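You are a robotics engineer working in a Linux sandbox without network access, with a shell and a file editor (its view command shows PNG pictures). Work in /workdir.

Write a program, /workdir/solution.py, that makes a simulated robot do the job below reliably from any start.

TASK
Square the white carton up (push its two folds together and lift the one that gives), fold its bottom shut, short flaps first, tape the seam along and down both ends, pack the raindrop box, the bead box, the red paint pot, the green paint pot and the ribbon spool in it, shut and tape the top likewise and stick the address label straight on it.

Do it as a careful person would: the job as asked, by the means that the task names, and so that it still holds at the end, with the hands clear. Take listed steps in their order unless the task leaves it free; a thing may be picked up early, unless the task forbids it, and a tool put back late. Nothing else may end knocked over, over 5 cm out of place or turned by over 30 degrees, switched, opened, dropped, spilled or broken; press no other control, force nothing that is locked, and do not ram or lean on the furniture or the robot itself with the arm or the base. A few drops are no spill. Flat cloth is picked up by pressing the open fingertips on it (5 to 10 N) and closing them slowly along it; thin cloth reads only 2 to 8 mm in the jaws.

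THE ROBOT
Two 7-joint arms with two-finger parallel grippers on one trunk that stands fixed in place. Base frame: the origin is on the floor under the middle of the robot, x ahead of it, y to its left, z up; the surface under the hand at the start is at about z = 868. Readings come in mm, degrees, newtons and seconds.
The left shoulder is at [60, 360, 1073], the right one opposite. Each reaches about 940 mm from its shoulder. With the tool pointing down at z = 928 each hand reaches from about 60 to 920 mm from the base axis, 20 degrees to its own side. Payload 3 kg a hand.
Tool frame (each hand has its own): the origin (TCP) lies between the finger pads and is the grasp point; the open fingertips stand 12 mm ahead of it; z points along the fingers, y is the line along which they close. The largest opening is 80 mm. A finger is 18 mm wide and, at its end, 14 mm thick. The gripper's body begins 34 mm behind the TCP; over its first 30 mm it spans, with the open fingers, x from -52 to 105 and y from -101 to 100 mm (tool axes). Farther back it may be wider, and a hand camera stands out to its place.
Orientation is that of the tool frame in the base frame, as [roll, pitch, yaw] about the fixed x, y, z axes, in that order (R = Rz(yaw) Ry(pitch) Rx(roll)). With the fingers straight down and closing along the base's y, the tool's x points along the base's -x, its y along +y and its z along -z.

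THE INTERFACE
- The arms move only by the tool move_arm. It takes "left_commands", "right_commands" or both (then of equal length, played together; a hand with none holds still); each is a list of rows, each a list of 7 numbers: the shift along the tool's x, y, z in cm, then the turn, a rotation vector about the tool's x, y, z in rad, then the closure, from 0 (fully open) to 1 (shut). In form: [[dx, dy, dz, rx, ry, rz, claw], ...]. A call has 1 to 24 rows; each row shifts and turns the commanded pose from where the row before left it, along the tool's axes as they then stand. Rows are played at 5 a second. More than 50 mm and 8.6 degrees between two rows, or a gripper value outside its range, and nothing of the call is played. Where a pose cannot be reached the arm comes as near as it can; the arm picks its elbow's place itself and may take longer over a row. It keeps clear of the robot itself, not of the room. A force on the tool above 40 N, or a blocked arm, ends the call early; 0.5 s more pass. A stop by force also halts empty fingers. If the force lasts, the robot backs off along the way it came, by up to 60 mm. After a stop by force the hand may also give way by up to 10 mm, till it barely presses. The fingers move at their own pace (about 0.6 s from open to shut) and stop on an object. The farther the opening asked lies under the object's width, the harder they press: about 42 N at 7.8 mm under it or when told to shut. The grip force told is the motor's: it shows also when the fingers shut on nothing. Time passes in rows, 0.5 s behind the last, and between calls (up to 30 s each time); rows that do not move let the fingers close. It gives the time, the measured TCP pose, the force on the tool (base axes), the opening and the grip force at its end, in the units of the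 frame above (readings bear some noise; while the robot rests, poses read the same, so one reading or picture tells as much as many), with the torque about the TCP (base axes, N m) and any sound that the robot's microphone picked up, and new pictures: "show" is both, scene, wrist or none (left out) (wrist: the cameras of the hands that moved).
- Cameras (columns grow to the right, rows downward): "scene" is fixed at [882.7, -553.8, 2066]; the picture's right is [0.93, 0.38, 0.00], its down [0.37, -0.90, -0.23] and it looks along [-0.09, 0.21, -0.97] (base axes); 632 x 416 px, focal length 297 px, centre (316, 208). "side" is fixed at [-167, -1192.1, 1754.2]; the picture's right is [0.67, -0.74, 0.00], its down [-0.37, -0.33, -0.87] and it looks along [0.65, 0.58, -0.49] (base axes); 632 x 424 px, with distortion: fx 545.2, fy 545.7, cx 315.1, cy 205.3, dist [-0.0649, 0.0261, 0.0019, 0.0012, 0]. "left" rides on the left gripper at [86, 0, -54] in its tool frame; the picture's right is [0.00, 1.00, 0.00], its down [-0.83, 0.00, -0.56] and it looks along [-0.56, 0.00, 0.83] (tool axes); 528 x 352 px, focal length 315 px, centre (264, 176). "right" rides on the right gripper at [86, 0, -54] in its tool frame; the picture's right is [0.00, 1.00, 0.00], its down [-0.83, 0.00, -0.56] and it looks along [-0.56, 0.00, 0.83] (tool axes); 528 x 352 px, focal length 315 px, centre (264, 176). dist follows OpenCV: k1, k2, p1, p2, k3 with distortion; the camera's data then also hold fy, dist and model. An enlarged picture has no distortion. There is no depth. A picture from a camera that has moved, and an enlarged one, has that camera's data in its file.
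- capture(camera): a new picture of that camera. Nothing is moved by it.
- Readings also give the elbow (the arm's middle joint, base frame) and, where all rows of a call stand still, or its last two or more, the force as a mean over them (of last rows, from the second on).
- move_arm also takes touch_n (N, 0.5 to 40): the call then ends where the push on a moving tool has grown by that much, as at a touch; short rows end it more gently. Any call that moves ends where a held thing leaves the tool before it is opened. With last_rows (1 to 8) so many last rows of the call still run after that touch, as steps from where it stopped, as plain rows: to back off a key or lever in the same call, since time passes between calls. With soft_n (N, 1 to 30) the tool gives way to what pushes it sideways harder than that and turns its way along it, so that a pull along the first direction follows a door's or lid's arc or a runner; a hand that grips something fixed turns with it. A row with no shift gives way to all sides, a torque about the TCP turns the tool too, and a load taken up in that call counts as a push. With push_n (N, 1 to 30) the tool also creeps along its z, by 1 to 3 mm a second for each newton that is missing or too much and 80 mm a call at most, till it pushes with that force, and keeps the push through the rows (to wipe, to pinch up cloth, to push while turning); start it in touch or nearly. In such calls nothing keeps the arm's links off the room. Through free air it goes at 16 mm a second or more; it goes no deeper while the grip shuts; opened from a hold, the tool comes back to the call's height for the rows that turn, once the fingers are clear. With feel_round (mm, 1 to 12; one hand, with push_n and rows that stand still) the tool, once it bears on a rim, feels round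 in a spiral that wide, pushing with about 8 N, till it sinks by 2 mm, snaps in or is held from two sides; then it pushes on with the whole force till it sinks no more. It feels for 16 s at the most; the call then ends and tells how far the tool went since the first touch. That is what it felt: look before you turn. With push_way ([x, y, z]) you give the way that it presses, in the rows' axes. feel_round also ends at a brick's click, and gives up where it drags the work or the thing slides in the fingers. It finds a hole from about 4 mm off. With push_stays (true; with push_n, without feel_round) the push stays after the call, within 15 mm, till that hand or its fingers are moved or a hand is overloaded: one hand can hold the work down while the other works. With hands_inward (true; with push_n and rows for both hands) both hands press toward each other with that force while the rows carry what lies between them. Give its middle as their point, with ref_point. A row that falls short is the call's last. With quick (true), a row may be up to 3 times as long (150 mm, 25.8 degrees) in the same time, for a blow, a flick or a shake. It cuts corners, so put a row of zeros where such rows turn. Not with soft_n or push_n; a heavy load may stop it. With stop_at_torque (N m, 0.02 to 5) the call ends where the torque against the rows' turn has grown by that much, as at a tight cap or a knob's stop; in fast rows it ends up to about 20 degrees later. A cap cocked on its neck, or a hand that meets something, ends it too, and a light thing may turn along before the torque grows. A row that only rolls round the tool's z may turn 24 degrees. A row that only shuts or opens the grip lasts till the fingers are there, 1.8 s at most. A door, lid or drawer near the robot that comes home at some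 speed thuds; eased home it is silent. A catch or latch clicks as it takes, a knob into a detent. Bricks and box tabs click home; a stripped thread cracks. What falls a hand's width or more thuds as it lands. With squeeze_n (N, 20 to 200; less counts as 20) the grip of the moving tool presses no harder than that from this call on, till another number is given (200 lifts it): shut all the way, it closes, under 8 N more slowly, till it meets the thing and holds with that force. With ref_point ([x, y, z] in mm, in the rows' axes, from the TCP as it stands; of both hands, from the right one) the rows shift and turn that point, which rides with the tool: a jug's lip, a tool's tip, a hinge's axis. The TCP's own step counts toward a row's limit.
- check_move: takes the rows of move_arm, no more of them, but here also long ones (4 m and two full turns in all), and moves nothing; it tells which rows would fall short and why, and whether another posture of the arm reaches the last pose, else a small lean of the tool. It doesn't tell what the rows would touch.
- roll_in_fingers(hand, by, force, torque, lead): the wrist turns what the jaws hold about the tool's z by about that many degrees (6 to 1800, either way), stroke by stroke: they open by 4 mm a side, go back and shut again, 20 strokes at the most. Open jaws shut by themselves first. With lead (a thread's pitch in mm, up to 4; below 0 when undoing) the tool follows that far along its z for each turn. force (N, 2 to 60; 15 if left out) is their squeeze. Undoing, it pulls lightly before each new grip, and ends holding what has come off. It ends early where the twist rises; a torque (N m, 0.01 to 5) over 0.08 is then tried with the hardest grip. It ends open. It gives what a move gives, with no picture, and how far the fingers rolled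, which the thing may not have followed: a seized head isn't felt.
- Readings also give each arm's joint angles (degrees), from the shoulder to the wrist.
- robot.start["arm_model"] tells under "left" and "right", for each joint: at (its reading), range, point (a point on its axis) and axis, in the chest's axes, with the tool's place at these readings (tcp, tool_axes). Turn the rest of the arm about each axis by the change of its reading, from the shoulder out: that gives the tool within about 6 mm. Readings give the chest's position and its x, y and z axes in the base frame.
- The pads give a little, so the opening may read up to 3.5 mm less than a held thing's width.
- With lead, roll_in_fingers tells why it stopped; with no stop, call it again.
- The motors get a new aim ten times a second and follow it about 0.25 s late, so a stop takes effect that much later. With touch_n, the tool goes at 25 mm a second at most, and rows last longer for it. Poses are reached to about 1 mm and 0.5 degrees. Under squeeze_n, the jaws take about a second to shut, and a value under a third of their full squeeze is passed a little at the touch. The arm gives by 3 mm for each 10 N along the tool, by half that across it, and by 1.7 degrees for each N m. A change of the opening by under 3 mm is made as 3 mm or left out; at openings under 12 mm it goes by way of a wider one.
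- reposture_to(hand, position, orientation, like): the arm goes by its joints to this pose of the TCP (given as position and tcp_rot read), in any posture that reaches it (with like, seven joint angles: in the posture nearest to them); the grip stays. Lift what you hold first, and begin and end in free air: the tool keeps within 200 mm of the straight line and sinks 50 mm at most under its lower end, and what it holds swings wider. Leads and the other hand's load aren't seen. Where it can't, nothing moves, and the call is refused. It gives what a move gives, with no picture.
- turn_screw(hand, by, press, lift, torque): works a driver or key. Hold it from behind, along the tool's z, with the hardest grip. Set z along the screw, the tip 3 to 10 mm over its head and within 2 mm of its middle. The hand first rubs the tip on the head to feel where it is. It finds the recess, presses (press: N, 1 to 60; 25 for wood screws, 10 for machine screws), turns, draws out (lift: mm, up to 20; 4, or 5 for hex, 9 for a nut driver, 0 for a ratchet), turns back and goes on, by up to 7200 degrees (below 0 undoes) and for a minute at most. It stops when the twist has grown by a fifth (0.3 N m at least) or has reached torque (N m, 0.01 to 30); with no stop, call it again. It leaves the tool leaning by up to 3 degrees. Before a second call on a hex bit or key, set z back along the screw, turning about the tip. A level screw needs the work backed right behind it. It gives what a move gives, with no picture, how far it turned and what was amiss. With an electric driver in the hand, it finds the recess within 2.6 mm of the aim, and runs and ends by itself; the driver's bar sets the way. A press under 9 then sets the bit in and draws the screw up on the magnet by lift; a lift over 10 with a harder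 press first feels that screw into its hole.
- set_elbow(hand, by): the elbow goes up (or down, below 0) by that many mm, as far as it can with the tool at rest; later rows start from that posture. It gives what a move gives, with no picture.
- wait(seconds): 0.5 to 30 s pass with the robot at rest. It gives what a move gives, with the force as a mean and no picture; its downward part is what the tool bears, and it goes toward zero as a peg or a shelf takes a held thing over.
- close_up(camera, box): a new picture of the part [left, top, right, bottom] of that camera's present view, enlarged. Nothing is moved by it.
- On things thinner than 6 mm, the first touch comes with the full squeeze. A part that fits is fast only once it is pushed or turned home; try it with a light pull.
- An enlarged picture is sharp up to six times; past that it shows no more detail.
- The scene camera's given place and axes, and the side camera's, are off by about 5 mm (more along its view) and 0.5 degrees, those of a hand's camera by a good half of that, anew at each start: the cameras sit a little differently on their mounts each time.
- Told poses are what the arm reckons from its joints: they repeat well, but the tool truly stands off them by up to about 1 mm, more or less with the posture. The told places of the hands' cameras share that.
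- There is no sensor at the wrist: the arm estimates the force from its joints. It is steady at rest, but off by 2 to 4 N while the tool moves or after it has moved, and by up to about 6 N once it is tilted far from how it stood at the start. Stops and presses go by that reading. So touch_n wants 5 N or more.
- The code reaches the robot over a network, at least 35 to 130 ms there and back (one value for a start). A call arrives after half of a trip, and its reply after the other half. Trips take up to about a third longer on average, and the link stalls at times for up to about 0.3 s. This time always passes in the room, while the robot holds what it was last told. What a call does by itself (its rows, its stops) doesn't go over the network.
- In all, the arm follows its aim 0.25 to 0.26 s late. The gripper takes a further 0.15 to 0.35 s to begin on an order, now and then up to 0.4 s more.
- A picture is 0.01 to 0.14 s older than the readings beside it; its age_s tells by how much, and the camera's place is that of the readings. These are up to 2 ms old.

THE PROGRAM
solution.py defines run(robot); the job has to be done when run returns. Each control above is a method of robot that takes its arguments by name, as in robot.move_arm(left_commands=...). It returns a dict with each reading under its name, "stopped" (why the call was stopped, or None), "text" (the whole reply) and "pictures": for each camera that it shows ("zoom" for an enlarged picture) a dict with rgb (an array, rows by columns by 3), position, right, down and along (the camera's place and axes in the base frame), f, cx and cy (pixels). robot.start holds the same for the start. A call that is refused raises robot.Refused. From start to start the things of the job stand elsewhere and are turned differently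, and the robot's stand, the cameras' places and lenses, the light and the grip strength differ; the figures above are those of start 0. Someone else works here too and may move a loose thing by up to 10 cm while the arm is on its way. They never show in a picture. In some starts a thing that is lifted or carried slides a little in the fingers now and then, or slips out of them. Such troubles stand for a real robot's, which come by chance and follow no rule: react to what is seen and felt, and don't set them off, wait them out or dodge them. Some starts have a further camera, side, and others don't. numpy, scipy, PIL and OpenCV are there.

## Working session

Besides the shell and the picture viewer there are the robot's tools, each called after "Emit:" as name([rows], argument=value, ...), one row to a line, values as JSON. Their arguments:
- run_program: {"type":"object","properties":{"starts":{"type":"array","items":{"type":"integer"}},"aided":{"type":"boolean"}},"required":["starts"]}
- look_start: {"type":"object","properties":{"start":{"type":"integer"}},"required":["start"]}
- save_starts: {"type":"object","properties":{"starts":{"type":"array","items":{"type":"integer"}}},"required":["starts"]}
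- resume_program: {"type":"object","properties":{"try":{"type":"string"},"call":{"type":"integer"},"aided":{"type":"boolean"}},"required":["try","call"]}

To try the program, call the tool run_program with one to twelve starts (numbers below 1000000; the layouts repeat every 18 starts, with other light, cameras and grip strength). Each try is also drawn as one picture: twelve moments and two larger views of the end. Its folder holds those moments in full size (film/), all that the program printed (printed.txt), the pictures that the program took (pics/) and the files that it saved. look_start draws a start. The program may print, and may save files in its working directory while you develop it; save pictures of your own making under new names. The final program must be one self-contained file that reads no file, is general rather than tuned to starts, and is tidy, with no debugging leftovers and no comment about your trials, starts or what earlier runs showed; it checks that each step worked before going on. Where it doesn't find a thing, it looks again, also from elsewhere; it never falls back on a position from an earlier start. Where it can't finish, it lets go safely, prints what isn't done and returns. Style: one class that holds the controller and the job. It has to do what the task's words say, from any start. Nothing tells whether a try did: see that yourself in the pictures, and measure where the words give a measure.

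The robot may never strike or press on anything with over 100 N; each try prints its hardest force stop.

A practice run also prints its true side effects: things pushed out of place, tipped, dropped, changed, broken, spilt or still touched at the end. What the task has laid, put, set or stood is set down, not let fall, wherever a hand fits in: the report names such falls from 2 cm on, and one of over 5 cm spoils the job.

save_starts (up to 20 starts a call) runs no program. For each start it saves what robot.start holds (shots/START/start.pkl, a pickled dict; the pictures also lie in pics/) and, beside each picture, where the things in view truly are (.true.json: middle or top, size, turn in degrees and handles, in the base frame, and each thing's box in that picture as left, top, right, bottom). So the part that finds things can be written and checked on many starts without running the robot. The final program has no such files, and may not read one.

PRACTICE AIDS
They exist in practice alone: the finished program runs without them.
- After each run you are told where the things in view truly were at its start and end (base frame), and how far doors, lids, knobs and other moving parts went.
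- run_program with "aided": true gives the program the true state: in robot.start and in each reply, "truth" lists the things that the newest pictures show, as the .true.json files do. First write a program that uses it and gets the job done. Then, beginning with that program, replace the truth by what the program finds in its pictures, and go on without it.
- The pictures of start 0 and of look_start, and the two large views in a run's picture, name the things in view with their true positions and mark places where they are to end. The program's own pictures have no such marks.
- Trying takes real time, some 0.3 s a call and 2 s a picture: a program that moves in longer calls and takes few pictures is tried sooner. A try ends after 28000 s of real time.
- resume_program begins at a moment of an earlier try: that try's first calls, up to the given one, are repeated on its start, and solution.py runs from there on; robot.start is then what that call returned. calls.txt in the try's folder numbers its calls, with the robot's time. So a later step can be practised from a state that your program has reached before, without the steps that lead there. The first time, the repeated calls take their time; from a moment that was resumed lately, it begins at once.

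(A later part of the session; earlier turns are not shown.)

```bash
cd /workdir/dev; cat job2.py; cat see.py
```

```text
    # ------------------------------------------------------ turning and packing

    def turn_over(self):
        """Pinches the carton by its long walls and rolls it onto its taped bottom."""
        middle, yaw = self.carton
        across = turn(Z, yaw) @ Y
        high = vec(min(middle[0], 560), middle[1], BENCH + 265)
        self.pinch_half = HALF_WIDE + 70
        for roll, tilt in ((-90, 0), (-180, -35)):
            self.carry(high, yaw, roll, tilt, mm=40)
        self.pinch_half = HALF_WIDE + 25
        held = middle + (TOP_UPTURNED + 2 - TURN_PINCH) * Z
        self.carry(held + 60 * Z, yaw, -180, -35)
        self.pinch_half = HALF_WIDE + 4
        self.carry(held, yaw, -180, -35)
        if not self.squeeze(across, 10, 16):
            raise Stuck("the carton was not felt between the hands")
        self.pinch_half = self.pinch_middle()[1] - 9 * sincos(35)[0]
        self.carry(held + 40 * Z, yaw, -180, -35, mm=12)
        for roll, tilt in ((-180, -35), (-180, 0), (-90, 0), (0, 0), (0, 40)):
            self.carry(high, yaw, roll, tilt)
        self.carry(middle + (TURN_PINCH + 60) * Z, yaw, 0, 40)
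        self.carry(middle + (TURN_PINCH + 8) * Z, yaw, 0, 40, mm=12)
        self.lower_pinched(across)
        self.top, self.flaps = TOP_UPRIGHT, OPEN
        self.shift(left=40 * across + 140 * Z, right=-40 * across + 140 * Z)

    def put_in(self, name):
        """Takes a thing to its spot in the carton, or to another if that is taken; else back to where it lay."""
        own, under = PACKED[name][:2]
        _, lay, lay_yaw, _ = self.take(name, ("left",), packing=True)
        height = max(lay[2] - BENCH, LOWEST)
        above = lay[2] - BENCH + under - height + 14

        def lowered(spot):
            """Tells how far over the floor the thing stays."""
            p = self.at(*spot[:2], FLOOR + height - self.top)
            if self.travel("left", p, self.carton[1] + spot[2]) and self.carries("left"):
                self.move(options={"touch_n": 12}, left=[(p + above * Z,)])
            if not self.carries("left"):
                self.fallen.add(name)
                self.things[name] = vec(*self.aim["left"][0][:2], BENCH), 0
                raise Stuck(f"the {name} slipped out")
            return self.aim["left"][0][2] - p[2]

        over = {}
        for spot in (own, (1.1 * own[0], own[1] + 3, own[2]), *(other for other in SPOTS if other != own)):
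            over[spot] = lowered(spot)
            if over[spot] < above + 1:
                self.set_down("left", self.aim["left"][0] - above * Z, above)
                if spot == own and name == "bead box" and self.size[name] == THINGS[name]:
                    self.push_back(height)
                return
        if lowered(min(over, key=over.get)) + FLOOR + self.size[name][2] < self.top - 6:
            self.jaws("left", min(self.width("left") + 12, 80))
        else:
            self.travel("left", lay, lay_yaw)
            self.set_down("left", lay)

    def push_back(self, height):
        """Pushes the bead box to the long wall, which makes room for the pots."""
        opening, z = self.opening["left"], FLOOR + height + 2 - self.top
        self.must(mm=8, left=[(self.at(0, 18, z),)] + [(None, None, 0)] * 4
                  + [(self.at(0, 42, z),), (self.at(0, 38, z),)] + [(None, None, opening)] * 4)

    def pack(self, name):
        for _ in range(4):
            self.attempt(lambda: self.put_in(name))
            self.rise("left", OVER_FLAPS)
            if self.lies_inside(name):
                del self.things[name]
                return
            self.place_carton(self.packing, OPEN)
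        raise Stuck(f"could not get the {name} into the carton")

    # --------------------------------------------------------------- labelling

    def clear_feeder(self):
        """Slides the shut carton out of the low way that the hand takes to the label."""
        lane = outline(*self.label, -245, 0, -30, 30), outline(*self.label, -165, 0, -60, 115)
        others = self.feeder_outline(), outline(*self.gun, -155, 160, -65, 65)

        def body(p):
            return outline(p, self.carton[1], *BODY)

        def worth(step):
            start, goal = self.carton[0], self.carton[0] + step
            return min(min(gap(body(goal), part) for part in lane) - 12,
                       min(gap(body(start + k * step), other) for k in (0.3, 0.6, 1) for other in others) - 12,
                       goal[0] - self.edge - 100, self.left_end - goal[1] - 230,
                       spare("left", goal + vec(48, LABEL_PLACE, 160)) - 8, 0) - norm(step) / 50

        for _ in range(3):
            middle, yaw = self.carton
            if min(gap(body(middle), part) for part in lane) > 0:
                return
            step = max((vec(x, y, 0) for x in range(-100, 61, 10) for y in range(-150, 401, 10)), key=worth)
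            top = middle + (self.top + 2) * Z
            self.drag("left", top, yaw, top + step, yaw, 80)
            self.carton = middle + step, yaw
            self.find_carton()

    def peel_label(self):
        """Pinches the label's overhanging end and draws it off the feeder."""
        for _ in range(3):
            self.find_label()
            middle, yaw = self.label
            M = turn(Z, yaw)

            def at(x, z, opening=None, slope=38):
                return middle + M @ vec(x - 60, 0, z), M @ frame(turn(Y, slope) @ X, Y), opening

            self.travel("left", at(-90, 170)[0], yaw - 90, 40)
            self.must(left=[at(-80, 120, slope=60), at(-50, 40), (None,)])
            self.true_up("left")
            self.must(mm=6, left=[at(-20, 2), at(4, 4), at(8, 19, 30), at(11, 24, 14)] + [(None, None, 0)] * 5)
            self.must(mm=8, left=[at(16, 42), at(26, 70), at(30, 100), at(10, 140)])
            self.must(left=[at(-70, 170)] * 3)
            if share([self.view("left")], "paper", self.label_shape((middle[0], middle[1], yaw))) < 0.3:
                return
            self.must(left=[at(-90, 170, 40, slope=60)])
        raise Stuck("could not peel the label off")

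    def stick_label(self):
        """Lays the label lengthwise on the left flap, far end first, and presses it down all over."""
        s, c = sincos(45)

        def crease_at(x, z):
            """The stiff piece in the jaws ends there."""
            return self.at(x - 41 * c, LABEL_PLACE, z + 2 + 41 * s, frame(turn(Y, 45) @ X, Y))

        self.must(left=[crease_at(20, 110)])
        self.must(mm=6, left=[crease_at(20, 76)] + [crease_at(58 - 80 * sincos(a)[1], 80 * sincos(a)[0])
                                                   for a in (55, 40, 30, 20, 10, 4)])
        if self.feel("left", -Z, 5, 24) is None:
            raise Stuck("the label did not meet the carton")
        self.jaws("left", 12)
        self.shift(mm=5, left=turn(Z, self.carton[1]) @ vec(-40, 0, 14))
        self.must(left=[self.at(-50, LABEL_PLACE, 70, down(-90)), self.at(48, LABEL_PLACE, 50, down(), 54)])
        for opening in (54, 0):
            self.must(left=[self.at(48, LABEL_PLACE, 12, down(), opening, back=TIP)] * 4)
            self.must(mm=5, left=[self.at(48, LABEL_PLACE, 5, down(), back=TIP)])
            gone = self.feel("left", -Z, 12, 18)
            if gone is None:
                raise Stuck("the label was not felt")
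            for x in (48, 24, 0, -24, -48):
                self.move(mm=10, left=[self.at(x, LABEL_PLACE, 5 - gone + z, down(), back=TIP)
                                       for z in (14, 8, 6, 4, 2, 0, 0, 0, 14)])
        self.rise("left", self.at(0, 0, 120)[2])

    def put_label_on(self):
        self.clear_feeder()
        self.peel_label()
        self.stick_label()
        self.find_carton()
        if not self.label_shows():
            raise Stuck("the label is not seen on the carton")

    # ----------------------------------------------------------------- the job

    def work(self):
        steps = [("square the carton up", self.survey, self.choose_places, self.erect),
                 ("fold its bottom shut", self.fold_shut),
                 ("tape its bottom", self.tape),
                 ("turn it over", self.turn_over, self.clear_bench, lambda: self.place_carton(self.packing, OPEN)),
                 *((f"pack the {name}", lambda name=name: self.pack(name)) for name in THINGS),
                 ("fold its top shut", self.fold_shut),
                 ("tape its top", self.tape),
                 ("stick the label on", self.put_label_on)]
        while steps and self.attempt(*steps[0][1:]):
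            del steps[0]
        if steps:
            self.attempt(self.withdraw)
            print("Not done:", "; ".join(step[0] for step in steps))
        else:
            print("The carton is packed, taped and labelled.")

    # ------------------------------------------------------------------ seeing

    def view(self, hand):
        """A picture from that hand's camera; its colours are logarithms, balanced on the bench's wood."""
        shot = self.robot.capture(camera=hand)["pictures"][hand]
        rgb = cv2.GaussianBlur(shot["rgb"].astype(np.float32), (0, 0), 0.8) + 4
        hsv = cv2.cvtColor(rgb / 255, cv2.COLOR_RGB2HSV)
        wood = (abs(hsv[..., 0] - 37) < 12) & (abs(hsv[..., 1] - 0.48) < 0.17)
        if wood.mean() > 0.12:
            self.wood[hand] = np.median(rgb[wood & (hsv[..., 2] >= np.median(hsv[wood, 2]))], axis=0)
        logs = np.log(rgb / self.wood[hand] * vec(1.26, 1, 0.66)).astype(np.float32)
        tool, free = self.pose(hand)[1], np.ones(wood.shape, np.float32)
        free[FINGER_ROW:] = 0
        return SimpleNamespace(
            hand=hand, tool=tool, eye=vec(*shot["position"]) + tool @ self.mount[hand],
            axes=np.array([shot["right"], shot["down"], shot["along"]]), focus=shot["f"],
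            centre=vec(shot["cx"], shot["cy"]) - 0.5, free=free,
            red=logs[..., 0] - logs[..., 1], blue=logs[..., 2] - logs[..., 1],
            light=np.log(rgb.max(axis=2) / self.wood[hand][0]).astype(np.float32))

    def mount_offset(self, hand, views):
        """How far the camera sits from where it is taken to be, by the open fingers' black pads."""
        view = views[-1]
        dark = np.max([each.light for each in views], axis=0) < -1
        dark[:FINGER_ROW - 10] = False
        labels, count = ndimage.label(ndimage.binary_opening(dark, np.ones((5, 5))))
        pads = sorted((np.argwhere(labels == k + 1) for k in range(count)), key=len)[-2:]
        if len(pads) < 2:
            return np.zeros(3)
        first, second = sorted(pads, key=lambda pad: pad[0, 1])
        a, b = first[:, 1].max() + 0.5, second[:, 1].min() - 0.5
        pixel = vec((a + b) / 2, (first[0, 0] + second[0, 0]) / 2 - 0.5)
        seen = vec(*(pixel - view.centre), view.focus) * 2 * PAD_CORNER[1] / max(b - a, 1)
        offset = PAD_CORNER * vec(1, 0, 1) - view.tool.T @ view.axes.T @ seen - CAMERA
        return offset - self.mount[hand] if norm(offset) < 25 else np.zeros(3)

    def peak(self, views, colours, height, size, region):
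        """The place in the region (x0, x1, y0, y1) where a patch of that size has most of the colours."""
        xs, ys = np.arange(region[0], region[1], 3.0), np.arange(region[2], region[3], 3.0)
        grid = np.stack(np.meshgrid(xs, ys, [BENCH + height], indexing="ij"), axis=-1)[:, :, 0]
        seen = sum(sample(view, view.free, grid) for view in views)
        plan = 1
        for rank, colour in enumerate(colours):
            amount = sum(sample(view, shade(view, colour), grid) for view in views) / np.maximum(seen, 1)
            amount = cv2.GaussianBlur(amount, (0, 0), size / 9, borderType=cv2.BORDER_CONSTANT)
            plan = plan * (np.minimum(amount, 0.25) + 0.05 if rank else amount)
        return grid[np.unravel_index(plan.argmax(), plan.shape)][:2]

    def see_edge(self, views):
        """x of the bench's front edge; its face reaches 30 mm down."""
        xs = np.arange(300.0, 700, 2)
        grid = np.stack(np.meshgrid(xs, np.arange(-600.0, 300, 6), [BENCH - 30], indexing="ij"), axis=-1)[:, :, 0]
        seen = sum(sample(view, view.free, grid) for view in views).sum(axis=1)
        top = sum(sample(view, np.maximum(shade(view, "wood"), shade(view, "paper")), grid) for view in views)
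        return float(xs[np.cumsum((top.sum(axis=1) - 0.6 * seen)[::-1])[::-1].argmax()])

    def see_left_end(self, views):
        ys = np.arange(0.0, 560, 3)
        grid = np.stack(np.meshgrid(np.arange(180.0, 430, 6) + self.edge, ys, [BENCH]), axis=-1)[:, :, 0]
        brown = sum(sample(view, shade(view, "brown") - 0.45 * view.free, grid) for view in views)
        return float(ys[np.cumsum(brown.sum(axis=1)[::-1])[::-1].argmax()])

    def flat_shape(self, p):
        return [block(p, p[2], FLAT, BENCH + 3, BENCH + 10)]

    def gun_shape(self, p):
        """Its red hub and handle."""
        return [drum(p[:2] + (turn(Z, p[2]) @ GUN_ROLL)[:2], 36, BENCH + 53, BENCH + 54),
                block(p, p[2], (-152, -23, -25, -5), BENCH + 16, BENCH + 43)]

    def label_shape(self, p):
        return [block(p, p[2], LABEL, BENCH + LABEL_HEIGHT, BENCH + LABEL_HEIGHT)]

    def carton_shape(self, p):
        """After x, y, yaw and skew come the angles of the flaps that stand up: long ones first."""
        M = turn(Z, p[2]) @ np.column_stack([X, turn(Z, p[3]) @ Y, Z])
        solids = [block(0 * Z, 0, BODY, -self.top, 0)]
        for out, angle in zip((Y, -Y, X, -X), p[4:]):
            s, c = sincos(angle)
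            reach, half = (LONG_HINGE, 114) if out[1] else (SHORT_HINGE, 98)
            solids.append(np.array([out * (reach - s * up + c * thick) + Z * (c * up + s * thick - 4 * abs(out[0]))
                                    + vec(-out[1], out[0], 0) * along
                                    for up in (0, FLAP) for thick in (-1.8, 1.8) for along in (-half, half)]))
        return [solid @ M.T + (p[0], p[1], BENCH + self.top) for solid in solids]

    def see_flat(self, views):
        x, y = self.peak(views, ["white"], 10, 300, (self.edge, self.edge + 340, -800, 200))
        p = fit(views, {"white": 2}, self.flat_shape,
                [(x, y + dy, yaw) for dy in (40, 100, 160) for yaw in (-15, 0, 15)], (25, 25, 6))
        return (vec(p[0], p[1], BENCH), p[2]) if share(views, "white", self.flat_shape(p)) > 0.85 else None

    def see_gun(self, views):
        def by_hub(p):
            return vec(*(p[:2] - (turn(Z, p[2]) @ GUN_ROLL)[:2]), p[2])

        x, y = self.peak(views, ["red"], 53, 70, (self.edge, self.edge + 400, -950, -300))
        p = by_hub(fit(views, {"red": 2}, lambda p: self.gun_shape(by_hub(p)),
                       [(x, y, yaw) for yaw in range(-90, 91, 4)], (8, 8, 3)))
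        return (vec(p[0], p[1], BENCH + 29), p[2]) if share(views, "red", self.gun_shape(p)) > 0.7 else None

    def see_label(self, views):
        """The white sheet on the dark feeder."""
        x, y = self.peak(views, ["dark"], 45, 150, (self.edge + 150, self.edge + 500, -300, 350))
        z = BENCH + LABEL_HEIGHT
        rough = fit(views, {"dark": 2, "white": 1}, lambda p: [block(p, p[2], FEEDER, BENCH, z)],
                    [(x + dx, y + dy, yaw) for dx in range(-60, 61, 20) for dy in (-30, 0, 30) for yaw in (-30, 0, 30)],
                    (15, 15, 10))
        p = fit(views, {"paper": 2}, self.label_shape,
                [(rough[0], rough[1], wrap(rough[2] + by, 90)) for by in range(-30, 31, 10)], (10, 10, 6))
        found = share(views, "paper", self.label_shape(p)) > 0.65 and norm(rough[:2] - p[:2]) < 45
        return (vec(p[0], p[1], z), p[2]) if found else None

    def thing_shape(self, name, size, p):
        """An upright pot shows its colour on the lid alone."""
        width, length, height, is_round = size
        if is_round:
            lid = "pot" in name and name not in self.fallen
            return [drum(p, width / 2, BENCH + (height - 10 if lid else 0), BENCH + height)]
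        if THINGS[name][3]:
            lying = drum(0 * Z, width / 2, -length / 2, length / 2) @ (turn(Z, p[2]) @ turn(Y, 90)).T
            return [lying + (p[0], p[1], BENCH + height / 2)]
        return [block(p, p[2], (-length / 2, length / 2, -width / 2, width / 2), BENCH, BENCH + height)]

    def see_thing(self, name, views, region):
        """By its colour, with little weight on its white parts; notes on which side a fallen one lies."""
        width, length, height, is_round = THINGS[name]
        sizes, colours = [THINGS[name]], {COLOURS[name]: 2, "white": 1.1}
        if name in self.fallen:
            colours["white"] = 1.6
            sizes += [(width, height, width, False)] if is_round else [
                (height, length, width, False), (height, width, length, False)]
        x, y = self.peak(views, [COLOURS[name], "white"], height - 8, length, region)
        fits = []
        for size in sizes:
            shape, count = functools.partial(self.thing_shape, name, size), 2 if size[3] else 3
            guesses = [(x + dx, y + dy, yaw)[:count] for dx in (-10, 0, 10) for dy in (-10, 0, 10)
                       for yaw in ([0] if size[3] else range(-90, 90, 20))]
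            p = fit(views, colours, shape, guesses, (5, 5, 10)[:count])
            if not size[3]:
                corners = outline(p, p[2], *around((0, 0), (size[1] - size[0]) / 2))
                p = fit(views, colours, shape, [p, *((*corner, p[2] + 90) for corner in corners)], (5, 5, 10))
            likely = 1.15 if size == THINGS[name] else 1
            fits.append((likely * cover(views, scores(views, colours), shape(p))[0], size, (*p, 0)))
        _, size, p = max(fits)
        if share(views, COLOURS[name], self.thing_shape(name, size, p)) < (0.15 if name in self.fallen else 0.25):
            return None
        self.size[name] = size
        return vec(p[0], p[1], BENCH), p[2]

    def see_carton(self, views):
        """Near where it was: its place, its skew and the angles of its flaps."""
        (x, y, _), yaw = self.carton
        guesses = [(x + dx, y + dy, yaw + by, 0) for dx in (-80, -40, 0, 40, 80) for dy in (-80, -40, 0, 40, 80)
                   for by in (-15, 0, 15)]
        p = fit(views, {"white": 2}, lambda p: self.carton_shape([*p, *self.flaps]), guesses, (15, 15, 6, 6))
        p = vec(*p, *self.flaps)
        if self.flaps == AJAR:
            guesses = [(*p[:4], *pair) for pair in itertools.product((-15, 47, 88), repeat=2)]
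            p = fit(views, {"white": 2}, self.carton_shape, guesses, (4, 4, 2, 2, 6, 6))
        self.views = views
        found = share(views, "white", self.carton_shape(p)) > 0.7
        return ((vec(p[0], p[1], BENCH), p[2]), p[3], p[4:]) if found else None

    def stayed(self, place, shape, colour, *hands):
        """Whether a thing still lies under the hands that are about to take it."""
        views, before = [self.view(hand) for hand in hands], vec(*place[0][:2], place[1])
        p = fit(views, {colour: 2}, shape, [before], (8, 8, 3))
        return share(views, colour, shape(p)) > 0.6 and (abs(p - before) < (16, 12, 5)).all()

    def patch(self, xs, ys, zs):
        """A block in the carton's frame."""
        return [np.array([self.at(*corner) for corner in itertools.product(xs, ys, zs)])]

    def tape_shows(self):
        """All along the seam, and on the near end, which the right hand's camera faces."""
        pieces = [self.patch((x, x + 50), (-10, 10), (2,)) for x in (-100, -50, 0, 50)]
        return (all(share(self.views, "tape", piece) > 0.7 for piece in pieces)
                and share(self.views[1:], "tape", self.patch((-HALF_LONG,), (-10, 10), (-40, -20))) > 0.5)

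    def label_shows(self):
        """Its print makes the flap's light uneven."""
        grid = np.array([[self.at(x, LABEL_PLACE + y, 2) for x in range(-50, 51, 2)] for y in range(-20, 40, 2)])
        return all(sample(view, view.light, grid).std() > 0.04 for view in self.views)

    def lies_inside(self, name):
        """Looks down into the open carton for a thing's colour, from where the hand is and then from all sides."""
        inside = self.patch((-110, 110), (-95, 95), (-self.top, -40))
        for yaw in (None, 90, -90):
            if yaw:
                self.travel("left", self.carton[0], self.carton[1] + yaw, 80)
            self.move(left=[(None,)] * 2)
            view = self.view("left")
            if cover([view], [shade(view, COLOURS[name])], inside)[0] > 150:
                return True
        return False

    # ----------------------------------------------------------------- looking

    def look(self, target, pitch, distance, **azimuths):
        """Views of a point by the named hands, looking along their azimuths, `pitch` off the vertical."""
        ways = {}
        for hand, way in azimuths.items():
            M, (s, c) = turn(Z, way), sincos(pitch)
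            R = M @ turn(Y, CAMERA_PITCH - pitch - 8) @ down()
            p = (target[hand] if isinstance(target, dict) else target) - distance * M @ vec(s, 0, -c) - R @ CAMERA
            ways[hand] = self.swing(hand, p, way, 80)[:-1] + [(p, R, 80)] * 3
        self.move(**ways)
        return [self.view(hand) for hand in azimuths]

    def search(self, what, see, target, pitch, distance, **azimuths):
        """Looks at where a thing was, then from farther off and from other sides."""
        both = HANDS if len(azimuths) > 1 else ()
        for farther, aside in ((0, 0), (120, 0), (120, 20), (120, -20)):
            self.park(*both)
            views = self.look(target, pitch, distance + farther,
                              **{hand: way + aside for hand, way in azimuths.items()})
            self.park(*both)
            found = see(views)
            if found:
                return found
        raise Stuck(f"could not find the {what}")

    def survey(self):
        """Finds the bench's edge and everything on it, and where the cameras sit on the hands."""
        self.park(*HANDS)
        views = []
        for aside in (0, 170, -170):
            for x, y, pitch, distance, way in ((500, 0, 24, 480, 0), (700, 0, 44, 590, 0), (560, 130, 24, 500, 20)):
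                targets = {"left": vec(x, 60 + y + aside, BENCH), "right": vec(x, -480 + y + aside, BENCH)}
                views += self.look(targets, pitch, distance, left=way, right=way)
            for hand in HANDS:
                own = [view for view in views if view.hand == hand]
                offset = self.mount_offset(hand, own)
                self.mount[hand] = self.mount[hand] + offset
                for view in own:
                    view.eye += view.tool @ offset
            self.edge = self.see_edge(views)
            self.left_end = self.see_left_end(views)
            self.flat, self.gun, self.label = self.see_flat(views), self.see_gun(views), self.see_label(views)
            region = (self.edge, self.edge + 450, -330, self.left_end)
            self.things = {name: self.see_thing(name, views, region) for name in THINGS}
            places = {"carton": self.flat, "tape gun": self.gun, "label": self.label, **self.things}
            missing = [name for name, place in places.items() if place is None]
            if not missing:
                return
        raise Stuck("could not find the " + ", the ".join(missing))

    def find_flat(self):
        middle = self.flat[0] + turn(Z, self.flat[1]) @ vec(0, -100, 0)
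        self.flat = self.search("flat carton", self.see_flat, middle, 34, 480, left=-50, right=45)

    def find_carton(self):
        """Tells the angles of its flaps."""
        for _ in range(3):
            before = self.carton[0]
            self.carton, self.skew, angles = self.search(
                "carton", self.see_carton, before + 60 * Z, 42, 500, left=-50, right=50)
            if norm(self.carton[0] - before) < 40:
                break
        return angles

    def find_gun(self):
        for _ in range(3):
            before, yaw = self.gun
            self.gun = self.search("tape gun", self.see_gun, before - turn(Z, yaw) @ X * 30, 22, 310, right=yaw)
            if norm(self.gun[0] - before) < 25:
                return

    def find_label(self):
        self.label = self.search("label", self.see_label, self.label[0], 42, 340, left=azimuth("left", self.label[0]))

    def find_thing(self, name, hand):
        """Looks where it was, then along the bench."""
        self.park(*(other for other in HANDS if other != hand))
        self.rise(hand, BENCH + 125 if self.carton is None else OVER_FLAPS)
        for middle in [self.things[name][0]] + [vec(self.edge + 180, y, BENCH) for y in (200, -100)]:
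            with contextlib.suppress(Stuck):
                self.things[name] = self.search(name, lambda views: self.see_thing(name, views, around(middle, 220)),
                                                middle, 30, 420, **{hand: azimuth(hand, middle)})
                return
        raise Stuck(f"could not find the {name}")
```

```bash
cd /workdir/dev; cat G; cat T; cat R; cat x.py; cat b.py; ls /workdir; d=$(ls -d /workdir/*/085_start1011 2>/dev/null); echo $d; ls $d; tail -15 $d/calls.txt | cut -c1-250
```

```text
#!/usr/bin/env python3
# condensed log of a run: G [run] [from-stage] [to-stage]; repeated callers are folded to their last line
import sys,glob,re
a=sys.argv[1:]+[None]*3
run=sorted(glob.glob('/workdir/runs/*'))[-1] if a[0] in(None,'-') else glob.glob(f'/workdir/runs/{a[0]}'+('' if '_' in a[0] else '*'))[0]
on=a[1] is None; L=[]
for l in open(run+'/log.txt'):
    l=re.sub(r' +',' ',l.rstrip()).replace('[ ','[')
    if l.startswith('== '):
        if l.split()[1]==a[1]: on=True
        if l.split()[1]==a[2]: on=False
    if on and not l.startswith('OFF'): L.append(l)
prev=None
for i,l in enumerate(L):
    w=l.split(); nxt=L[i+1].split() if i+1<len(L) else []
    if len(w)>1 and len(nxt)>1 and w[1]==nxt[1] and re.search('feel|squeeze|lower_pinched|park',w[1]) and not re.search('STOP|SHORT|heard',l): continue
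    if '|' in l:
        h,t=l.split('|',1); l=h+('|'+t if t!=prev else ''); prev=t
    print(l[:200])
#!/usr/bin/env python3
# brief of the last N runs (or of named ones): only large SEE errors, stops, results
import sys,glob,re,os
runs=sorted(glob.glob('/workdir/runs/*')); a=sys.argv[1:]
runs=runs[-int(a[0]):] if len(a[0])<3 else [r for r in runs if os.path.basename(r)[:3] in a]
for r in runs:
    print('##',os.path.basename(r)); stage=''; seen=set()
    for l in open(r+'/log.txt'):
        l=re.sub(r' +',' ',l.rstrip().replace('np.float64','').replace('array','')).replace('[ ','[').split('|')[0]
        if l.startswith('=='): stage=l.split()[1]; continue
        if l.startswith('SEE'):
            m=re.search(r'\d \[([-\d. ]+)\]',l)
            if m:
                e=[abs(float(x)) for x in m.group(1).split()]
                if max(e[:2])<(12 if stage=='plan' else 6) and e[2]<(8 if stage=='plan' else 2.5): continue
            elif 'no truth' in l and 'gun' in l: continue
        elif not re.search('STOP|SHORT|STUCK|^whole False|^label|^NOTE',l) or 'search.look' in l and 'stretched' in l: continue
        key=re.sub(r'[-\d. ]+','',l)[:45]
        if key in seen and not l.startswith('SEE carton'): continue
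        seen.add(key); print(stage,l[:150])
#!/bin/bash
cd /workdir/runs; d=$(ls -d * | tail -1); echo $d; grep '##\|STUCK' $d/log.txt | cut -c1-300; cd ../dev; python3 sheet.py - 2 'a*'
# x.py RUN STAGE BODYFILE : experiment build; the state of STAGE is loaded, then exp(s) runs (for resume_program at any later call)
import sys,glob,base64,py_compile
run=glob.glob(f'/workdir/runs/{sys.argv[1]}'+('' if '_' in sys.argv[1] else '*'))[0]
state=base64.b64encode(open(f'{run}/state_{sys.argv[2]}.pkl','rb').read()).decode()
src=''.join(open(f).read() for f in ('head.py','job.py','job2.py','see.py','aid.py'))+open(sys.argv[3]).read()
src+=f'''
def run(robot):
    s=Dev(robot); s.__dict__.update(pickle.loads(base64.b64decode({state!r}))); s.reply=robot.wait(seconds=.5); s.settle(*HANDS)
    s.opening={{h:(0 if s.reply[h+"_grip_force"]>5 else s.width(h)) for h in HANDS}}
    try: exp(s)
    except Stuck as e: log('STUCK',e)
'''
open('../solution.py','w').write(src); py_compile.compile('../solution.py',doraise=True)
# usage: b.py KIND UNTIL [run FROM]
import sys,glob,base64,pickle,os,py_compile
kind,until=sys.argv[1:3]; state=None; frm=None
if len(sys.argv)>3:
    run=sorted(glob.glob('/workdir/runs/*'))[-1] if sys.argv[3]=='-' else glob.glob(f'/workdir/runs/{sys.argv[3]}'+('' if '_' in sys.argv[3] else '*'))[0]; frm=sys.argv[4]
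    raw=open(f'{run}/state_{frm}.pkl','rb').read(); state=base64.b64encode(raw).decode(); t=pickle.loads(raw)['time']
    n=[int(l.split()[0]) for l in open(run+'/calls.txt') if float(l.split()[1])<=t+.01][-1]; print('resume',os.path.basename(run),n)
src=''.join(open(f).read() for f in ('head.py','job.py','job2.py','see.py','aid.py','stages.py') if os.path.exists(f))
open('../solution.py','w').write(src+f'KIND={kind}\nUNTIL={until!r}\nFROM={frm!r}\nSTATE={state!r}\n'); py_compile.compile('../solution.py',doraise=True)
__pycache__
dev
pics
runs
shots
solution.py
start0
summ.py
/workdir/runs/085_start1011
a0571_taped.png
a0773_setback.png
a1163_stuck.png
calls.txt
film
film.png
log.txt
pics
printed.txt
solution.py
state_aside.pkl
state_erect.pkl
state_flip.pkl
state_pack.pkl
state_plan.pkl
state_shut.pkl
state_shut2.pkl
state_tape.pkl
v001_flat.pkl
v002_gun.pkl
v003_label.pkl
v004_raindropbox.pkl
v005_beadbox.pkl
v006_redpaintpot.pkl
v007_greenpaintpot.pkl
v008_ribbonspool.pkl
v009_greenpaintpot.pkl
v010_ribbonspool.pkl
v011_beadbox.pkl
v012_redpaintpot.pkl
v013_redpaintpot.pkl
v014_redpaintpot.pkl
v015_raindropbox.pkl
v016_raindropbox.pkl
v017_raindropbox.pkl
v018_flat.pkl
v019_flat.pkl
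v020_stayed.pkl
v021_carton.pkl
v022_carton.pkl
v023_carton.pkl
v024_carton.pkl
v025_gun.pkl
v026_gun.pkl
v027_stayed.pkl
v028_carton.pkl
v029_tape.pkl
v030_greenpaintpot.pkl
v031_ribbonspool.pkl
v032_raindropbox.pkl
v033_beadbox.pkl
v034_redpaintpot.pkl
v035_carton.pkl
v036_carton.pkl
v037_raindropbox.pkl
v038_packed.pkl
v039_beadbox.pkl
v040_beadbox.pkl
v041_packed.pkl
v042_carton.pkl
v043_beadbox.pkl
v044_beadbox.pkl
v045_beadbox.pkl
v046_packed.pkl
v047_redpaintpot.pkl
v048_packed.pkl
v049_greenpaintpot.pkl
v050_packed.pkl
v051_ribbonspool.pkl
v052_packed.pkl
v053_carton.pkl
v054_carton.pkl
v055_carton.pkl
721 1132.8 s move_arm
722 1136.3 s move_arm
723 1138.1 s move_arm
724 1140.0 s move_arm
725 1143.1 s move_arm
726 1144.5 s reposture_to
727 1148.2 s move_arm
728 1148.4 s capture
729 1148.5 s capture
730 1151.7 s move_arm
731 1153.1 s move_arm
732 1156.1 s move_arm
733 1159.5 s move_arm
734 1162.7 s move_arm
735 1162.7 s close_up
```

```bash
cd /workdir/dev; cat aid.py; cat stages.py; cat e20h.py; cat e20.py
```

```text
import pickle, base64, os, traceback
from PIL import Image
np.set_printoptions(precision=1,suppress=True,linewidth=170)
_log=open('log.txt','w')
def log(*a): print(*a,file=_log,flush=True)
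EDGES=[510,425,432,435,385,372,375,488,385,470,437,452,520,490,385,485,430,430]
LABELS=[(858,50),(765,21),(763,29),(816,-88),(754,-50),(730,12),(749,120),(808,100),(708,-50),(871,-29),(753,78),(808,100),(870,48),(808,150),(786,-31),(772,88),(805,-76),(758,150)]
class Tap:
    def __init__(s,robot,owner): s.r=robot; s.o=owner; s.start=robot.start; s.Refused=robot.Refused
    def __getattr__(s,name):
        f=getattr(s.r,name)
        def g(**k):
            r=f(**k); s.o.note(name,r,k); return r
        return g
class Dev(Packer):
    def __init__(s,robot):
        s.truth={}; s.time=robot.start.get('time_s',0); s.n=0
        for t in robot.start.get('truth') or []: s.truth[t['name']]=t
        super().__init__(Tap(robot,s))
    def note(s,name,r,k):
        for t in r.get('truth') or []:
            n=t['name']; o=s.truth.get(n); s.truth[n]=t
            if o and 'centre' in t and ('white carton' not in n or n=='white carton'):
                c=vec(*t['centre']); d=c-o['centre']; near={h:norm(vec(*r.get(h+'_position',s.reply[h+'_position']))-c) for h in HANDS}
                if norm(d)>7 and (n!='white carton' and min(near.values())>90 or min(near.values())>260 and abs(d[2])<50) and (n not in THINGS or n in s.things) and n!='address label' and 'cardboard' not in n: log('NOTE moved',n,d,'to',c,'tilt',t.get('tilt'),'hands',np.array(list(near.values())).astype(int))
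        s.time=r.get('time_s',s.time); s.last=r
        if name not in('move_arm','reposture_to','set_elbow'): return
        who=[f.name for f in traceback.extract_stack() if f.name not in('g','note','move','must','shift','run','work','<module>','_run_code','_run_module_code','run_path','_run_module_as_main','<lambda>')][-2:]
        o=f"{r['time_s']:.0f} {'.'.join(who)}"
        for h in HANDS:
            if h+'_commands' in k or k.get('hand')==h:
                q=vec(*r[h+'_joint angles']); m=np.minimum(q-vec(-164,-99,-164,6,-164,-33,-209),vec(164,99,164,174,164,179,119)-q)
                o+=f" {h[0].upper()}{np.round(r[h+'_position']).astype(int)} F{np.round(r[h+'_ft_force']).astype(int)} w{r[h+'_gripper_width']:.0f}"+(f' q{m.argmin()+1}!{m.min():.0f}' if m.min()<8 else '')
                if name=='reposture_to' or who[-1] in('roll_tape','hold_flaps','grip_flaps','carry_by_flaps') or 'elbow' in name or getattr(s,'verbose',0): o+=f" q{q.astype(int)} e{np.round(r[h+'_elbow']).astype(int)}"
        if r.get('heard'): o+=' heard='+r['heard']
        if r.get('stopped'): o+=' STOP '+str(r['stopped'])[:80]
        for l in r['text'].split('\n'):
            if 'short by' in l: o+=' SHORT '+l[l.find('(row'):][:90]
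        log(o+' |'+s.ptxt())
    def move(s,*a,**k):
        r=super().move(*a,**k)
        for h in HANDS:
            d=s.pose(h)[0]-s.aim[h][0]
            if h in k and norm(d)>2.5 and norm(s.force(h))<5: log('OFF',[f.name for f in traceback.extract_stack() if f.name not in('move','must','shift','feel','<lambda>')][-1],h,d,round(math.degrees(Rotation.from_matrix(s.aim[h][1].T@s.pose(h)[1]).magnitude()),1))
        return r
    def ptxt(s):
        o=''
        for n,t in s.truth.items():
            if n=='white carton': o=f" C{np.array(t['centre']).astype(int)} y{t['yaw']:.0f} t{t['tilt']}"+o
            elif 'now' in t and abs(t['now'])>2.5 and n.split()[2:] not in(['back','wall'],['right','wall']): o+=' '+''.join(w[0] for w in n.split()[2:4])+f"{t['now']:.0f}"
        return o
    def snap(s,name,p=None,mm=600,cam='side'):
        if cam not in s.cams: return
        c=s.cams[cam]; H,W=c['shape']
        p=s.at(0,0,0) if p is None else p; d=p-c['position']; z=d@c['along']
        u=c['cx']+c['f']*(d@c['right'])/z; v=c['cy']+c['f']*(d@c['down'])/z; w=min(mm/2*c['f']/z,H*.74)
        u=np.clip(u,w,W-w); v=np.clip(v,w/1.5,H-w/1.5)
        r=s.robot.close_up(camera=cam,box=[int(u-w),int(v-w/1.5),int(u+w),int(v+w/1.5)])
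        Image.fromarray(r['pictures']['zoom']['rgb']).save(f'a{s.time:04.0f}_{name}.png')
    def refresh(s):
        for c in s.cams: s.robot.capture(camera=c)
    def checkpoint(s,name):
        st={k:v for k,v in s.__dict__.items() if k not in('robot','reply','last','fresh','views','lastview')}
        pickle.dump(st,open(f'state_{name}.pkl','wb')); log(f'== {name} t={s.time}')
    def tr(s,kind):
        T=s.truth; M=lambda y:turn(Z,y)
        if kind in THINGS: t=T[kind]; return vec(*t['centre']),t['yaw']+90,(.01 if THINGS[kind][3] else 180)
        if kind=='gun': t=T['red tape gun']; return vec(*t['centre']),t['yaw'],360
        if kind=='label': t=T['address label']; return vec(*t['centre']),t['yaw']+90,360
        if kind=='flat': t=T['white carton left wall']; yaw=T['white carton inside']['yaw']+90; return vec(*T['white carton inside']['top'])+M(yaw)@X*40,yaw,360
        if kind=='carton':
            W={n:s.fresh.get('white carton'+n) for n in('',' back wall',' left wall',' right wall')}; c=s.carton[0]; o=[]
            for n,t in W.items():
                if t and 'yaw' in t:
                    long=n in('',' back wall'); yaw=t['yaw']+(0 if long else 90); yaw=s.carton[1]+wrap(yaw-s.carton[1],180); q=vec(*t['centre']); d=M(yaw)@(Y if long else X)
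                    o.append([*(q-d*np.sign(d@(q-c))*(101.7 if long else 116.7)),yaw])
            o=np.mean(o,0); return o[:3],o[3],180
    def view(s,hand):
        v=super().view(hand); v.rgb=s.last['pictures'][hand]['rgb']; v.shot={k:x for k,x in s.last['pictures'][hand].items()}; v.truth=s.last.get('truth'); v.wood=s.wood[hand]; s.lastview=v; return v
    def rec(s,kind,views,found,args=()):
        try:
            s.fresh={t['name']:t for v in views for t in v.truth}; c,yaw,per=s.tr(kind)
            e=None if found is None else (*(found[0]-c)[:2],wrap(found[1]-yaw,per))
        except Exception as x: c=yaw=None; e=None if found is None else 'no truth '+repr(x)[:40]+str([n[13:] for n in s.fresh if 'carton' in n] if kind=='carton' else '')[:80]
        log('SEE',kind,len(views),np.array(e) if isinstance(e,tuple) else e,None if found is None else (found[0][:2],round(float(found[1]),1)))
        s.dump(kind,views,args,(c,yaw)); return found
    def see_flat(s,v): return s.rec('flat',v,super().see_flat(v))
    def see_gun(s,v): return s.rec('gun',v,super().see_gun(v))
    def see_label(s,v): return s.rec('label',v,super().see_label(v))
    def see_carton(s,v):
        r=super().see_carton(v); s.rec('carton',v,r and r[0],(s.flaps,))
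        if r: log('SKEW',round(r[1],1),r[2],s.ptxt())
        return r
    def see_thing(s,n,v,*a):
        r=s.rec(n,v,super().see_thing(n,v,*a),a)
        if n in s.fallen: log('NOTE fallen',n,s.size[n],'tilt',s.truth.get(n,{}).get('tilt'))
        return r
    def stayed(s,place,shape,colour,*hands):
        V=[s.view(h) for h in hands]; b=vec(*place[0][:2],place[1]); q=fit(V,{colour:2},shape,[b],(8,8,3)); s.dump('stayed',V,(place,colour)); sh=share(V,colour,shape(q))
        r=sh>.6 and (abs(q-b)<(16,12,5)).all(); log('STAYED' if r else 'NOTE not stayed',colour,q-b,round(sh,2)); return r
    def tape_shows(s):
        r=super().tape_shows(); s.dump('tape',s.views,()); s.snap('taped',None,450)
        if not r: log('NOTE tape does not show')
        return r
    def lies_inside(s,n):
        r=super().lies_inside(n); v=s.lastview; s.dump('packed',[v],(n,)); t=s.truth.get(n)
        if t: log('PACKED' if r else 'NOTE not inside',n,turn(Z,-s.carton[1])@(vec(*t['centre'])-s.carton[0]),t['yaw'],t.get('tilt'))
        return r
    def attempt(s,*steps):
        try:
            for f in steps: f()
        except (Stuck,s.robot.Refused) as e:
            log('NOTE setback',e); s.snap('setback',s.aim['right'][0]*.5+s.aim['left'][0]*.5-100*Z,800); return False
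        return True
    def dump(s,kind,views,args,true=(None,None)):
        s.nv=getattr(s,'nv',0)+1
        pickle.dump(dict(kind=kind,views=[dict(hand=v.hand,shot=v.shot,tool=v.tool,wood=v.wood) for v in views],args=args,true=true,state={k:s.__dict__[k] for k in('edge','top','carton','mount','things','gun','label')}),open(f'v{s.nv:03d}_{kind.replace(" ","")}.pkl','wb'))
def run(robot):
    s=KIND(robot); names=[n for n,_ in STAGES]; first=0
    s.cams={k:{**{a:(np.array(b) if isinstance(b,list) else b) for a,b in p.items() if a!='rgb'},'shape':p['rgb'].shape[:2]} for k,p in robot.start.get('pictures',{}).items() if k in('scene','side')}
    if STATE:
        s.__dict__.update(pickle.loads(base64.b64decode(STATE))); first=names.index(FROM if FROM!="end" else s.next); s.reply=robot.wait(seconds=.5); s.refresh()
    for name,f in STAGES[first:]:
        s.checkpoint(name)
        try: f(s)
        except (Stuck,robot.Refused) as e:
            log('STUCK',name,e); print('STUCK',name,e); s.snap('stuck',s.aim['right'][0],800); return
        s.next=(names+[None])[names.index(name)+1]
        if name==UNTIL: break
    s.checkpoint('end')
def _plan(s): s.survey(); s.choose_places(); log('edge',s.edge,s.left_end,'station',s.station,'square',s.squaring[0],'pack',s.packing[0],'mount',s.mount)
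def _pack(s):
    for n in THINGS: s.pack(n)
def _label(s):
    s.put_label_on(); s.dump('labelled',s.views,()); s.snap('label',None,450)
    t=s.truth.get('address label')
    if t: log('label',round(t['yaw']-s.carton[1]+90,1),t['tilt'],t['foot_top_z'],turn(Z,-s.carton[1])@(vec(*t['centre'])-s.at(0,0,0)))
STAGES=[('plan',_plan),('erect',lambda s:s.erect()),('shut',lambda s:s.fold_shut()),('tape',lambda s:s.tape()),('flip',lambda s:s.turn_over()),('aside',lambda s:(s.clear_bench(),s.place_carton(s.packing,OPEN))),('pack',_pack),
 ('shut2',lambda s:s.fold_shut()),('tape2',lambda s:s.tape()),('label',_label)]
def tools(s):
    M=turn(Z,s.carton[1])
    def show(tag):
        p=s.pose('right')[0]-s.roller_at(ON_END,-58,90)[0]
        log('##',tag,'x',round((M.T@p)[0],1),'F',M.T@s.force('right'),'w',s.width('right'),s.heard,str(s.reply['stopped'])[:20],s.ptxt()[:24]); s.heard=''
    def peek(tag):
        s.must(mm=10,right=[s.roller_at(ON_END+12,0,72),s.roller_at(ON_END+10,26,72)]); show('off')
        s.must(mm=25,deg=5,right=[s.roller_at(70,30,65,y=-150)]); show('aside')
        s.snap(tag,s.at(130,0,-30),300,'scene')
        s.must(mm=25,deg=5,right=[s.roller_at(ON_END+10,26,72),s.roller_at(ON_END+10,0,78),s.roller_at(ON_END+10,-58,84),s.roller_at(ON_END+9,-58,90)])
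    return M,show,peek
def yawed(s,x,z,slope,psi,y=0):
    sn,c=sincos(slope); nose,roll=vec(c,0,-sn),vec(sn,0,c)
    G=turn(Z,-psi)@np.column_stack([nose,roll,np.cross(nose,roll)])
    return s.at(*(vec(x+25*sincos(psi)[0],y,z)+G@(GUN_GRIP-GUN_ROLLER)),G@GUN_HAND,0)
def tools(s):
    M=turn(Z,s.carton[1])
    def show(tag):
        p=s.pose('right')[0]-s.roller_at(ON_END,-58,90)[0]
        log('##',tag,'x',round((M.T@p)[0],1),'F',M.T@s.force('right'),'w',s.width('right'),s.heard,str(s.reply['stopped'])[:20],s.ptxt()[:24]); s.heard=''
    def peek(tag):
        s.must(mm=10,right=[s.roller_at(ON_END+12,0,72),s.roller_at(ON_END+10,26,72)]); show('off')
        s.must(mm=25,deg=5,right=[s.roller_at(70,30,65,y=-150)]); show('aside')
        s.snap(tag,s.at(130,0,-30),300,'scene')
        s.must(mm=25,deg=5,right=[s.roller_at(ON_END+10,26,72),s.roller_at(ON_END+10,0,78),s.roller_at(ON_END+10,-58,84),s.roller_at(ON_END+9,-58,90)])
    return M,show,peek
def yawed(s,x,z,slope,psi,y=0):
    sn,c=sincos(slope); nose,roll=vec(c,0,-sn),vec(sn,0,c)
    G=turn(Z,-psi)@np.column_stack([nose,roll,np.cross(nose,roll)])
    return s.at(*(vec(x+25*sincos(psi)[0],y,z)+G@(GUN_GRIP-GUN_ROLLER)),G@GUN_HAND,0)
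def exp(s):
    M,show,peek=tools(s)
    s.must(mm=10,right=[yawed(s,ON_END+5,-56,89,10),yawed(s,ON_END+5,-56,79,10)]+[yawed(s,ON_END+5,-56,79,10)]*3); show('free')
    s.must(mm=50,right=[yawed(s,ON_END-l,z,a,10) for l,z,a in ((5,-56,79),(8,-45,78),(11,-34,76),(14,-23,74),(17,-12,72),(19,0,72))]); show('roll')
    peek('roll')
```

```bash
cd /workdir/dev; ./G 085_start1011 shut2 | tail -40; ./G 085_start1011 shut tape | grep -i 'hold_flaps\|even' 
```

```text
1090 attempt.fold_short_flaps R[640 -214 1068] F[4 -1 6] w0 | C[527 -132 915] y11 t90 lw89 bb90 lb90 fb90 rb90 bt-15 lt53 ft-15 rt16
1090 attempt.fold_short_flaps R[633 -216 1066] F[5 -2 8] w0 | C[527 -132 915] y11 t90 lw89 bb90 lb90 fb90 rb90 bt-15 lt53 ft-15 rt20
1091 fold_short_flaps.press R[617 -219 1058] F[2 -2 7] w0 | C[527 -132 915] y11 t90 lw89 bb90 lb90 fb90 rb90 bt-15 lt53 ft-15 rt31
1093 fold_short_flaps.press R[596 -223 1040] F[0 -3 5] w0 | C[527 -132 915] y11 t90 lw89 bb90 lb90 fb90 rb90 bt-15 lt53 ft-15 rt47
1094 fold_short_flaps.press R[581 -226 1018] F[4 -2 2] w0 | C[528 -131 915] y11 t90 lw89 bb90 lb90 fb90 rb90 bt-15 lt53 ft-15 rt63
1096 fold_short_flaps.press R[571 -228 994] F[4 0 1] w0 | C[528 -131 915] y11 t90 lw89 bb90 lb90 fb90 rb90 bt-15 lt53 ft-15 rt78
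1097 fold_short_flaps.press R[568 -228 969] F[3 -2 5] w0 | C[527 -132 915] y11 t90 lw89 bb90 lb90 fb90 rb90 bt-15 lt68 ft-15 rt93
1098 fold_short_flaps.press R[570 -228 952] F[-1 0 17] w0 | C[528 -132 915] y11 t90 lw89 bb90 lb90 fb90 rb90 bt-15 lt79 ft-15 rt103
1101 attempt.fold_short_flaps R[597 -222 1094] F[2 -1 -1] w0 | C[528 -131 915] y11 t90 lw89 bb90 lb90 fb90 rb90 bt-15 lt53 ft-15 rt53
1102 attempt.fold_short_flaps R[548 -232 1053] F[1 -1 0] w80 
1105 attempt.fold_short_flaps R[549 -232 973] F[3 -4 4] w56 | C[528 -131 915] y11 t90 lw89 bb90 lb90 fb90 rb90 bt-15 lt91 ft-15 rt91
1109 attempt.fold_long_flaps L[454 -91 1023] F[2 1 0] w0 | C[528 -131 915] y11 t90 lw89 bb90 lb90 fb90 rb90 bt-15 lt90 ft-15 rt90
1111 fold_long_flaps.press L[460 -123 1032] F[2 2 -2] w0 | C[527 -131 915] y11 t90 lw89 bb90 lb90 fb90 rb90 bt-15 lt90 ft-3 rt90
1112 fold_long_flaps.press L[464 -141 1032] F[1 5 0] w0 | C[527 -131 915] y11 t90 lw89 bb90 lb90 fb90 rb90 bt-15 lt90 ft10 rt90
1113 fold_long_flaps.press L[468 -160 1029] F[0 5 2] w0 | C[527 -132 915] y11 t90 lw89 bb90 lb90 fb90 rb90 bt-15 lt90 ft25 rt90
1114 fold_long_flaps.press L[472 -176 1022] F[3 4 4] w0 | C[527 -132 915] y11 t90 lw89 bb90 lb90 fb90 rb90 bt-15 lt90 ft40 rt90
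1116 fold_long_flaps.press L[474 -190 1010] F[0 3 5] w0 | C[527 -132 915] y11 t90 lw89 bb90 lb90 fb90 rb90 bt-15 lt90 ft55 rt90
1119 attempt.fold_long_flaps R[558 -277 1122] F[1 0 -1] w0 | C[527 -132 915] y12 t90 lw89 bb90 lb90 fb90 rb90 bt-15 lt88 ft56 rt88
1120 fold_long_flaps.press L[476 -198 994] F[2 4 7] w0 | C[527 -132 915] y12 t90 lw89 bb90 lb90 fb90 rb90 bt-15 lt89 ft74 rt89
1121 fold_long_flaps.press L[476 -201 978] F[0 4 12] w0 | C[527 -132 915] y12 t90 lw89 bb90 lb90 fb90 rb90 bt-15 lt90 ft90 rt90
1126 attempt.fold_long_flaps R[598 -372 1027] F[3 -3 0] w0 
1127 fold_long_flaps.press R[591 -340 1025] F[4 -3 2] w0 | C[527 -132 915] y12 t90 lw89 bb90 lb90 fb90 rb90 bt3 lt90 ft90 rt90
1128 fold_long_flaps.press R[587 -320 1024] F[5 -8 -1] w0 | C[527 -132 915] y12 t90 lw89 bb90 lb90 fb90 rb90 bt20 lt90 ft90 rt90
1130 fold_long_flaps.press R[583 -301 1020] F[4 -9 1] w0 | C[526 -132 915] y12 t90 lw89 bb90 lb90 fb90 rb90 bt37 lt90 ft90 rt90
1131 fold_long_flaps.press R[580 -284 1007] F[5 -8 3] w0 | C[526 -132 915] y12 t90 lw89 bb90 lb90 fb90 rb90 bt57 lt90 ft90 rt90
1132 fold_long_flaps.press R[579 -277 994] F[2 -7 5] w0 | C[526 -132 915] y12 t90 lw89 bb90 lb90 fb90 rb90 bt73 lt90 ft90 rt90
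1133 fold_long_flaps.press R[578 -275 979] F[4 -7 6] w0 | C[526 -132 915] y12 t90 lw89 bb90 lb90 fb90 rb90 bt90 lt90 ft90 rt90
1136 attempt.fold_long_flaps L[459 -113 1075] F[3 -1 -1] w0 R[593 -350 1078] F[4 -2 -1] w0 | C[525 -131 915] y12 t90 lw89 bb90 lb90 fb90 rb90 bt44 lt88 ft52 rt88
1140 park.rise R[593 -350 1160] F[2 -2 1] w0 
1143 search.park L[380 480 1231] F[1 -1 -1] w0 R[380 -480 1230] F[2 -2 -1] w0 
1144 park.reposture R[380 -480 1230] F[1 0 -1] w0 q[-13 -39 -4 131 -3 87 -17] e[-73 -335 1370] 
1148 search.look L[396 -47 1269] F[-1 2 1] w80 R[396 -410 1271] F[2 0 -2] w80 
1152 search.park L[381 480 1231] F[0 1 -1] w80 R[380 -479 1230] F[1 -1 0] w80 
SEE carton 2 [1.4 3.7 -0. ] (array([547.6, -226.8]), 12.0)
SKEW 0.9 [53. 46.1] C[525 -131 915] y12 t90 lw89 bb90 lb90 fb90 rb90 bt44 lt88 ft52 rt88
1153 fold_shut.even_flaps R[380 -560 1230] F[3 0 0] w80 
1156 even_flaps.hold_flaps L[639 79 1207] F[0 0 0] w80 q[14 17 14 76 -4 87 28] e[220 298 1351] 
1160 even_flaps.hold_flaps L[461 -240 1049] F[1 2 2] w80 q[41 23 20 97 -41 44 68] e[188 207 1332] 
1163 even_flaps.hold_flaps L[461 -243 1002] F[0 4 5] w58 q[44 27 17 98 -46 42 73] e[196 193 1318] STOP stopped in row 12 (left hand): the force on the tool passed its limit at 41 N (t | C[523 -144 915
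STUCK shut2 stopped in row 12 (left hand): the force on the tool passed its limit at 41 N (the readings are from after the stop); the commanded pose is now the measured one
399 fold_shut.even_flaps R[380 -561 1230] F[3 0 -1] w80 
402 even_flaps.hold_flaps L[640 81 1210] F[-1 2 0] w79 q[15 17 12 75 -3 87 27] e[218 298 1352] 
405 even_flaps.hold_flaps L[463 -247 1154] F[1 2 2] w79 q[42 20 21 87 -34 56 61] e[174 215 1343] 
408 even_flaps.hold_flaps L[463 -248 1079] F[0 2 8] w48 q[42 23 19 94 -38 48 66] e[184 207 1333] | C[529 -146 1014] y-165 t90 lw88 bb89 lb90 fb88 rb90
417 hold_flaps.feel L[462 -247 1075] F[2 3 21] w48 | C[529 -146 1014] y-165 t90 lw88 bb90 lb90 fb90 rb90
419 fold_shut.even_flaps L[464 -247 1163] F[3 0 -1] w48 | C[529 -146 1014] y-166 t90 lw88 bb53 lb89 fb53 rb89
```

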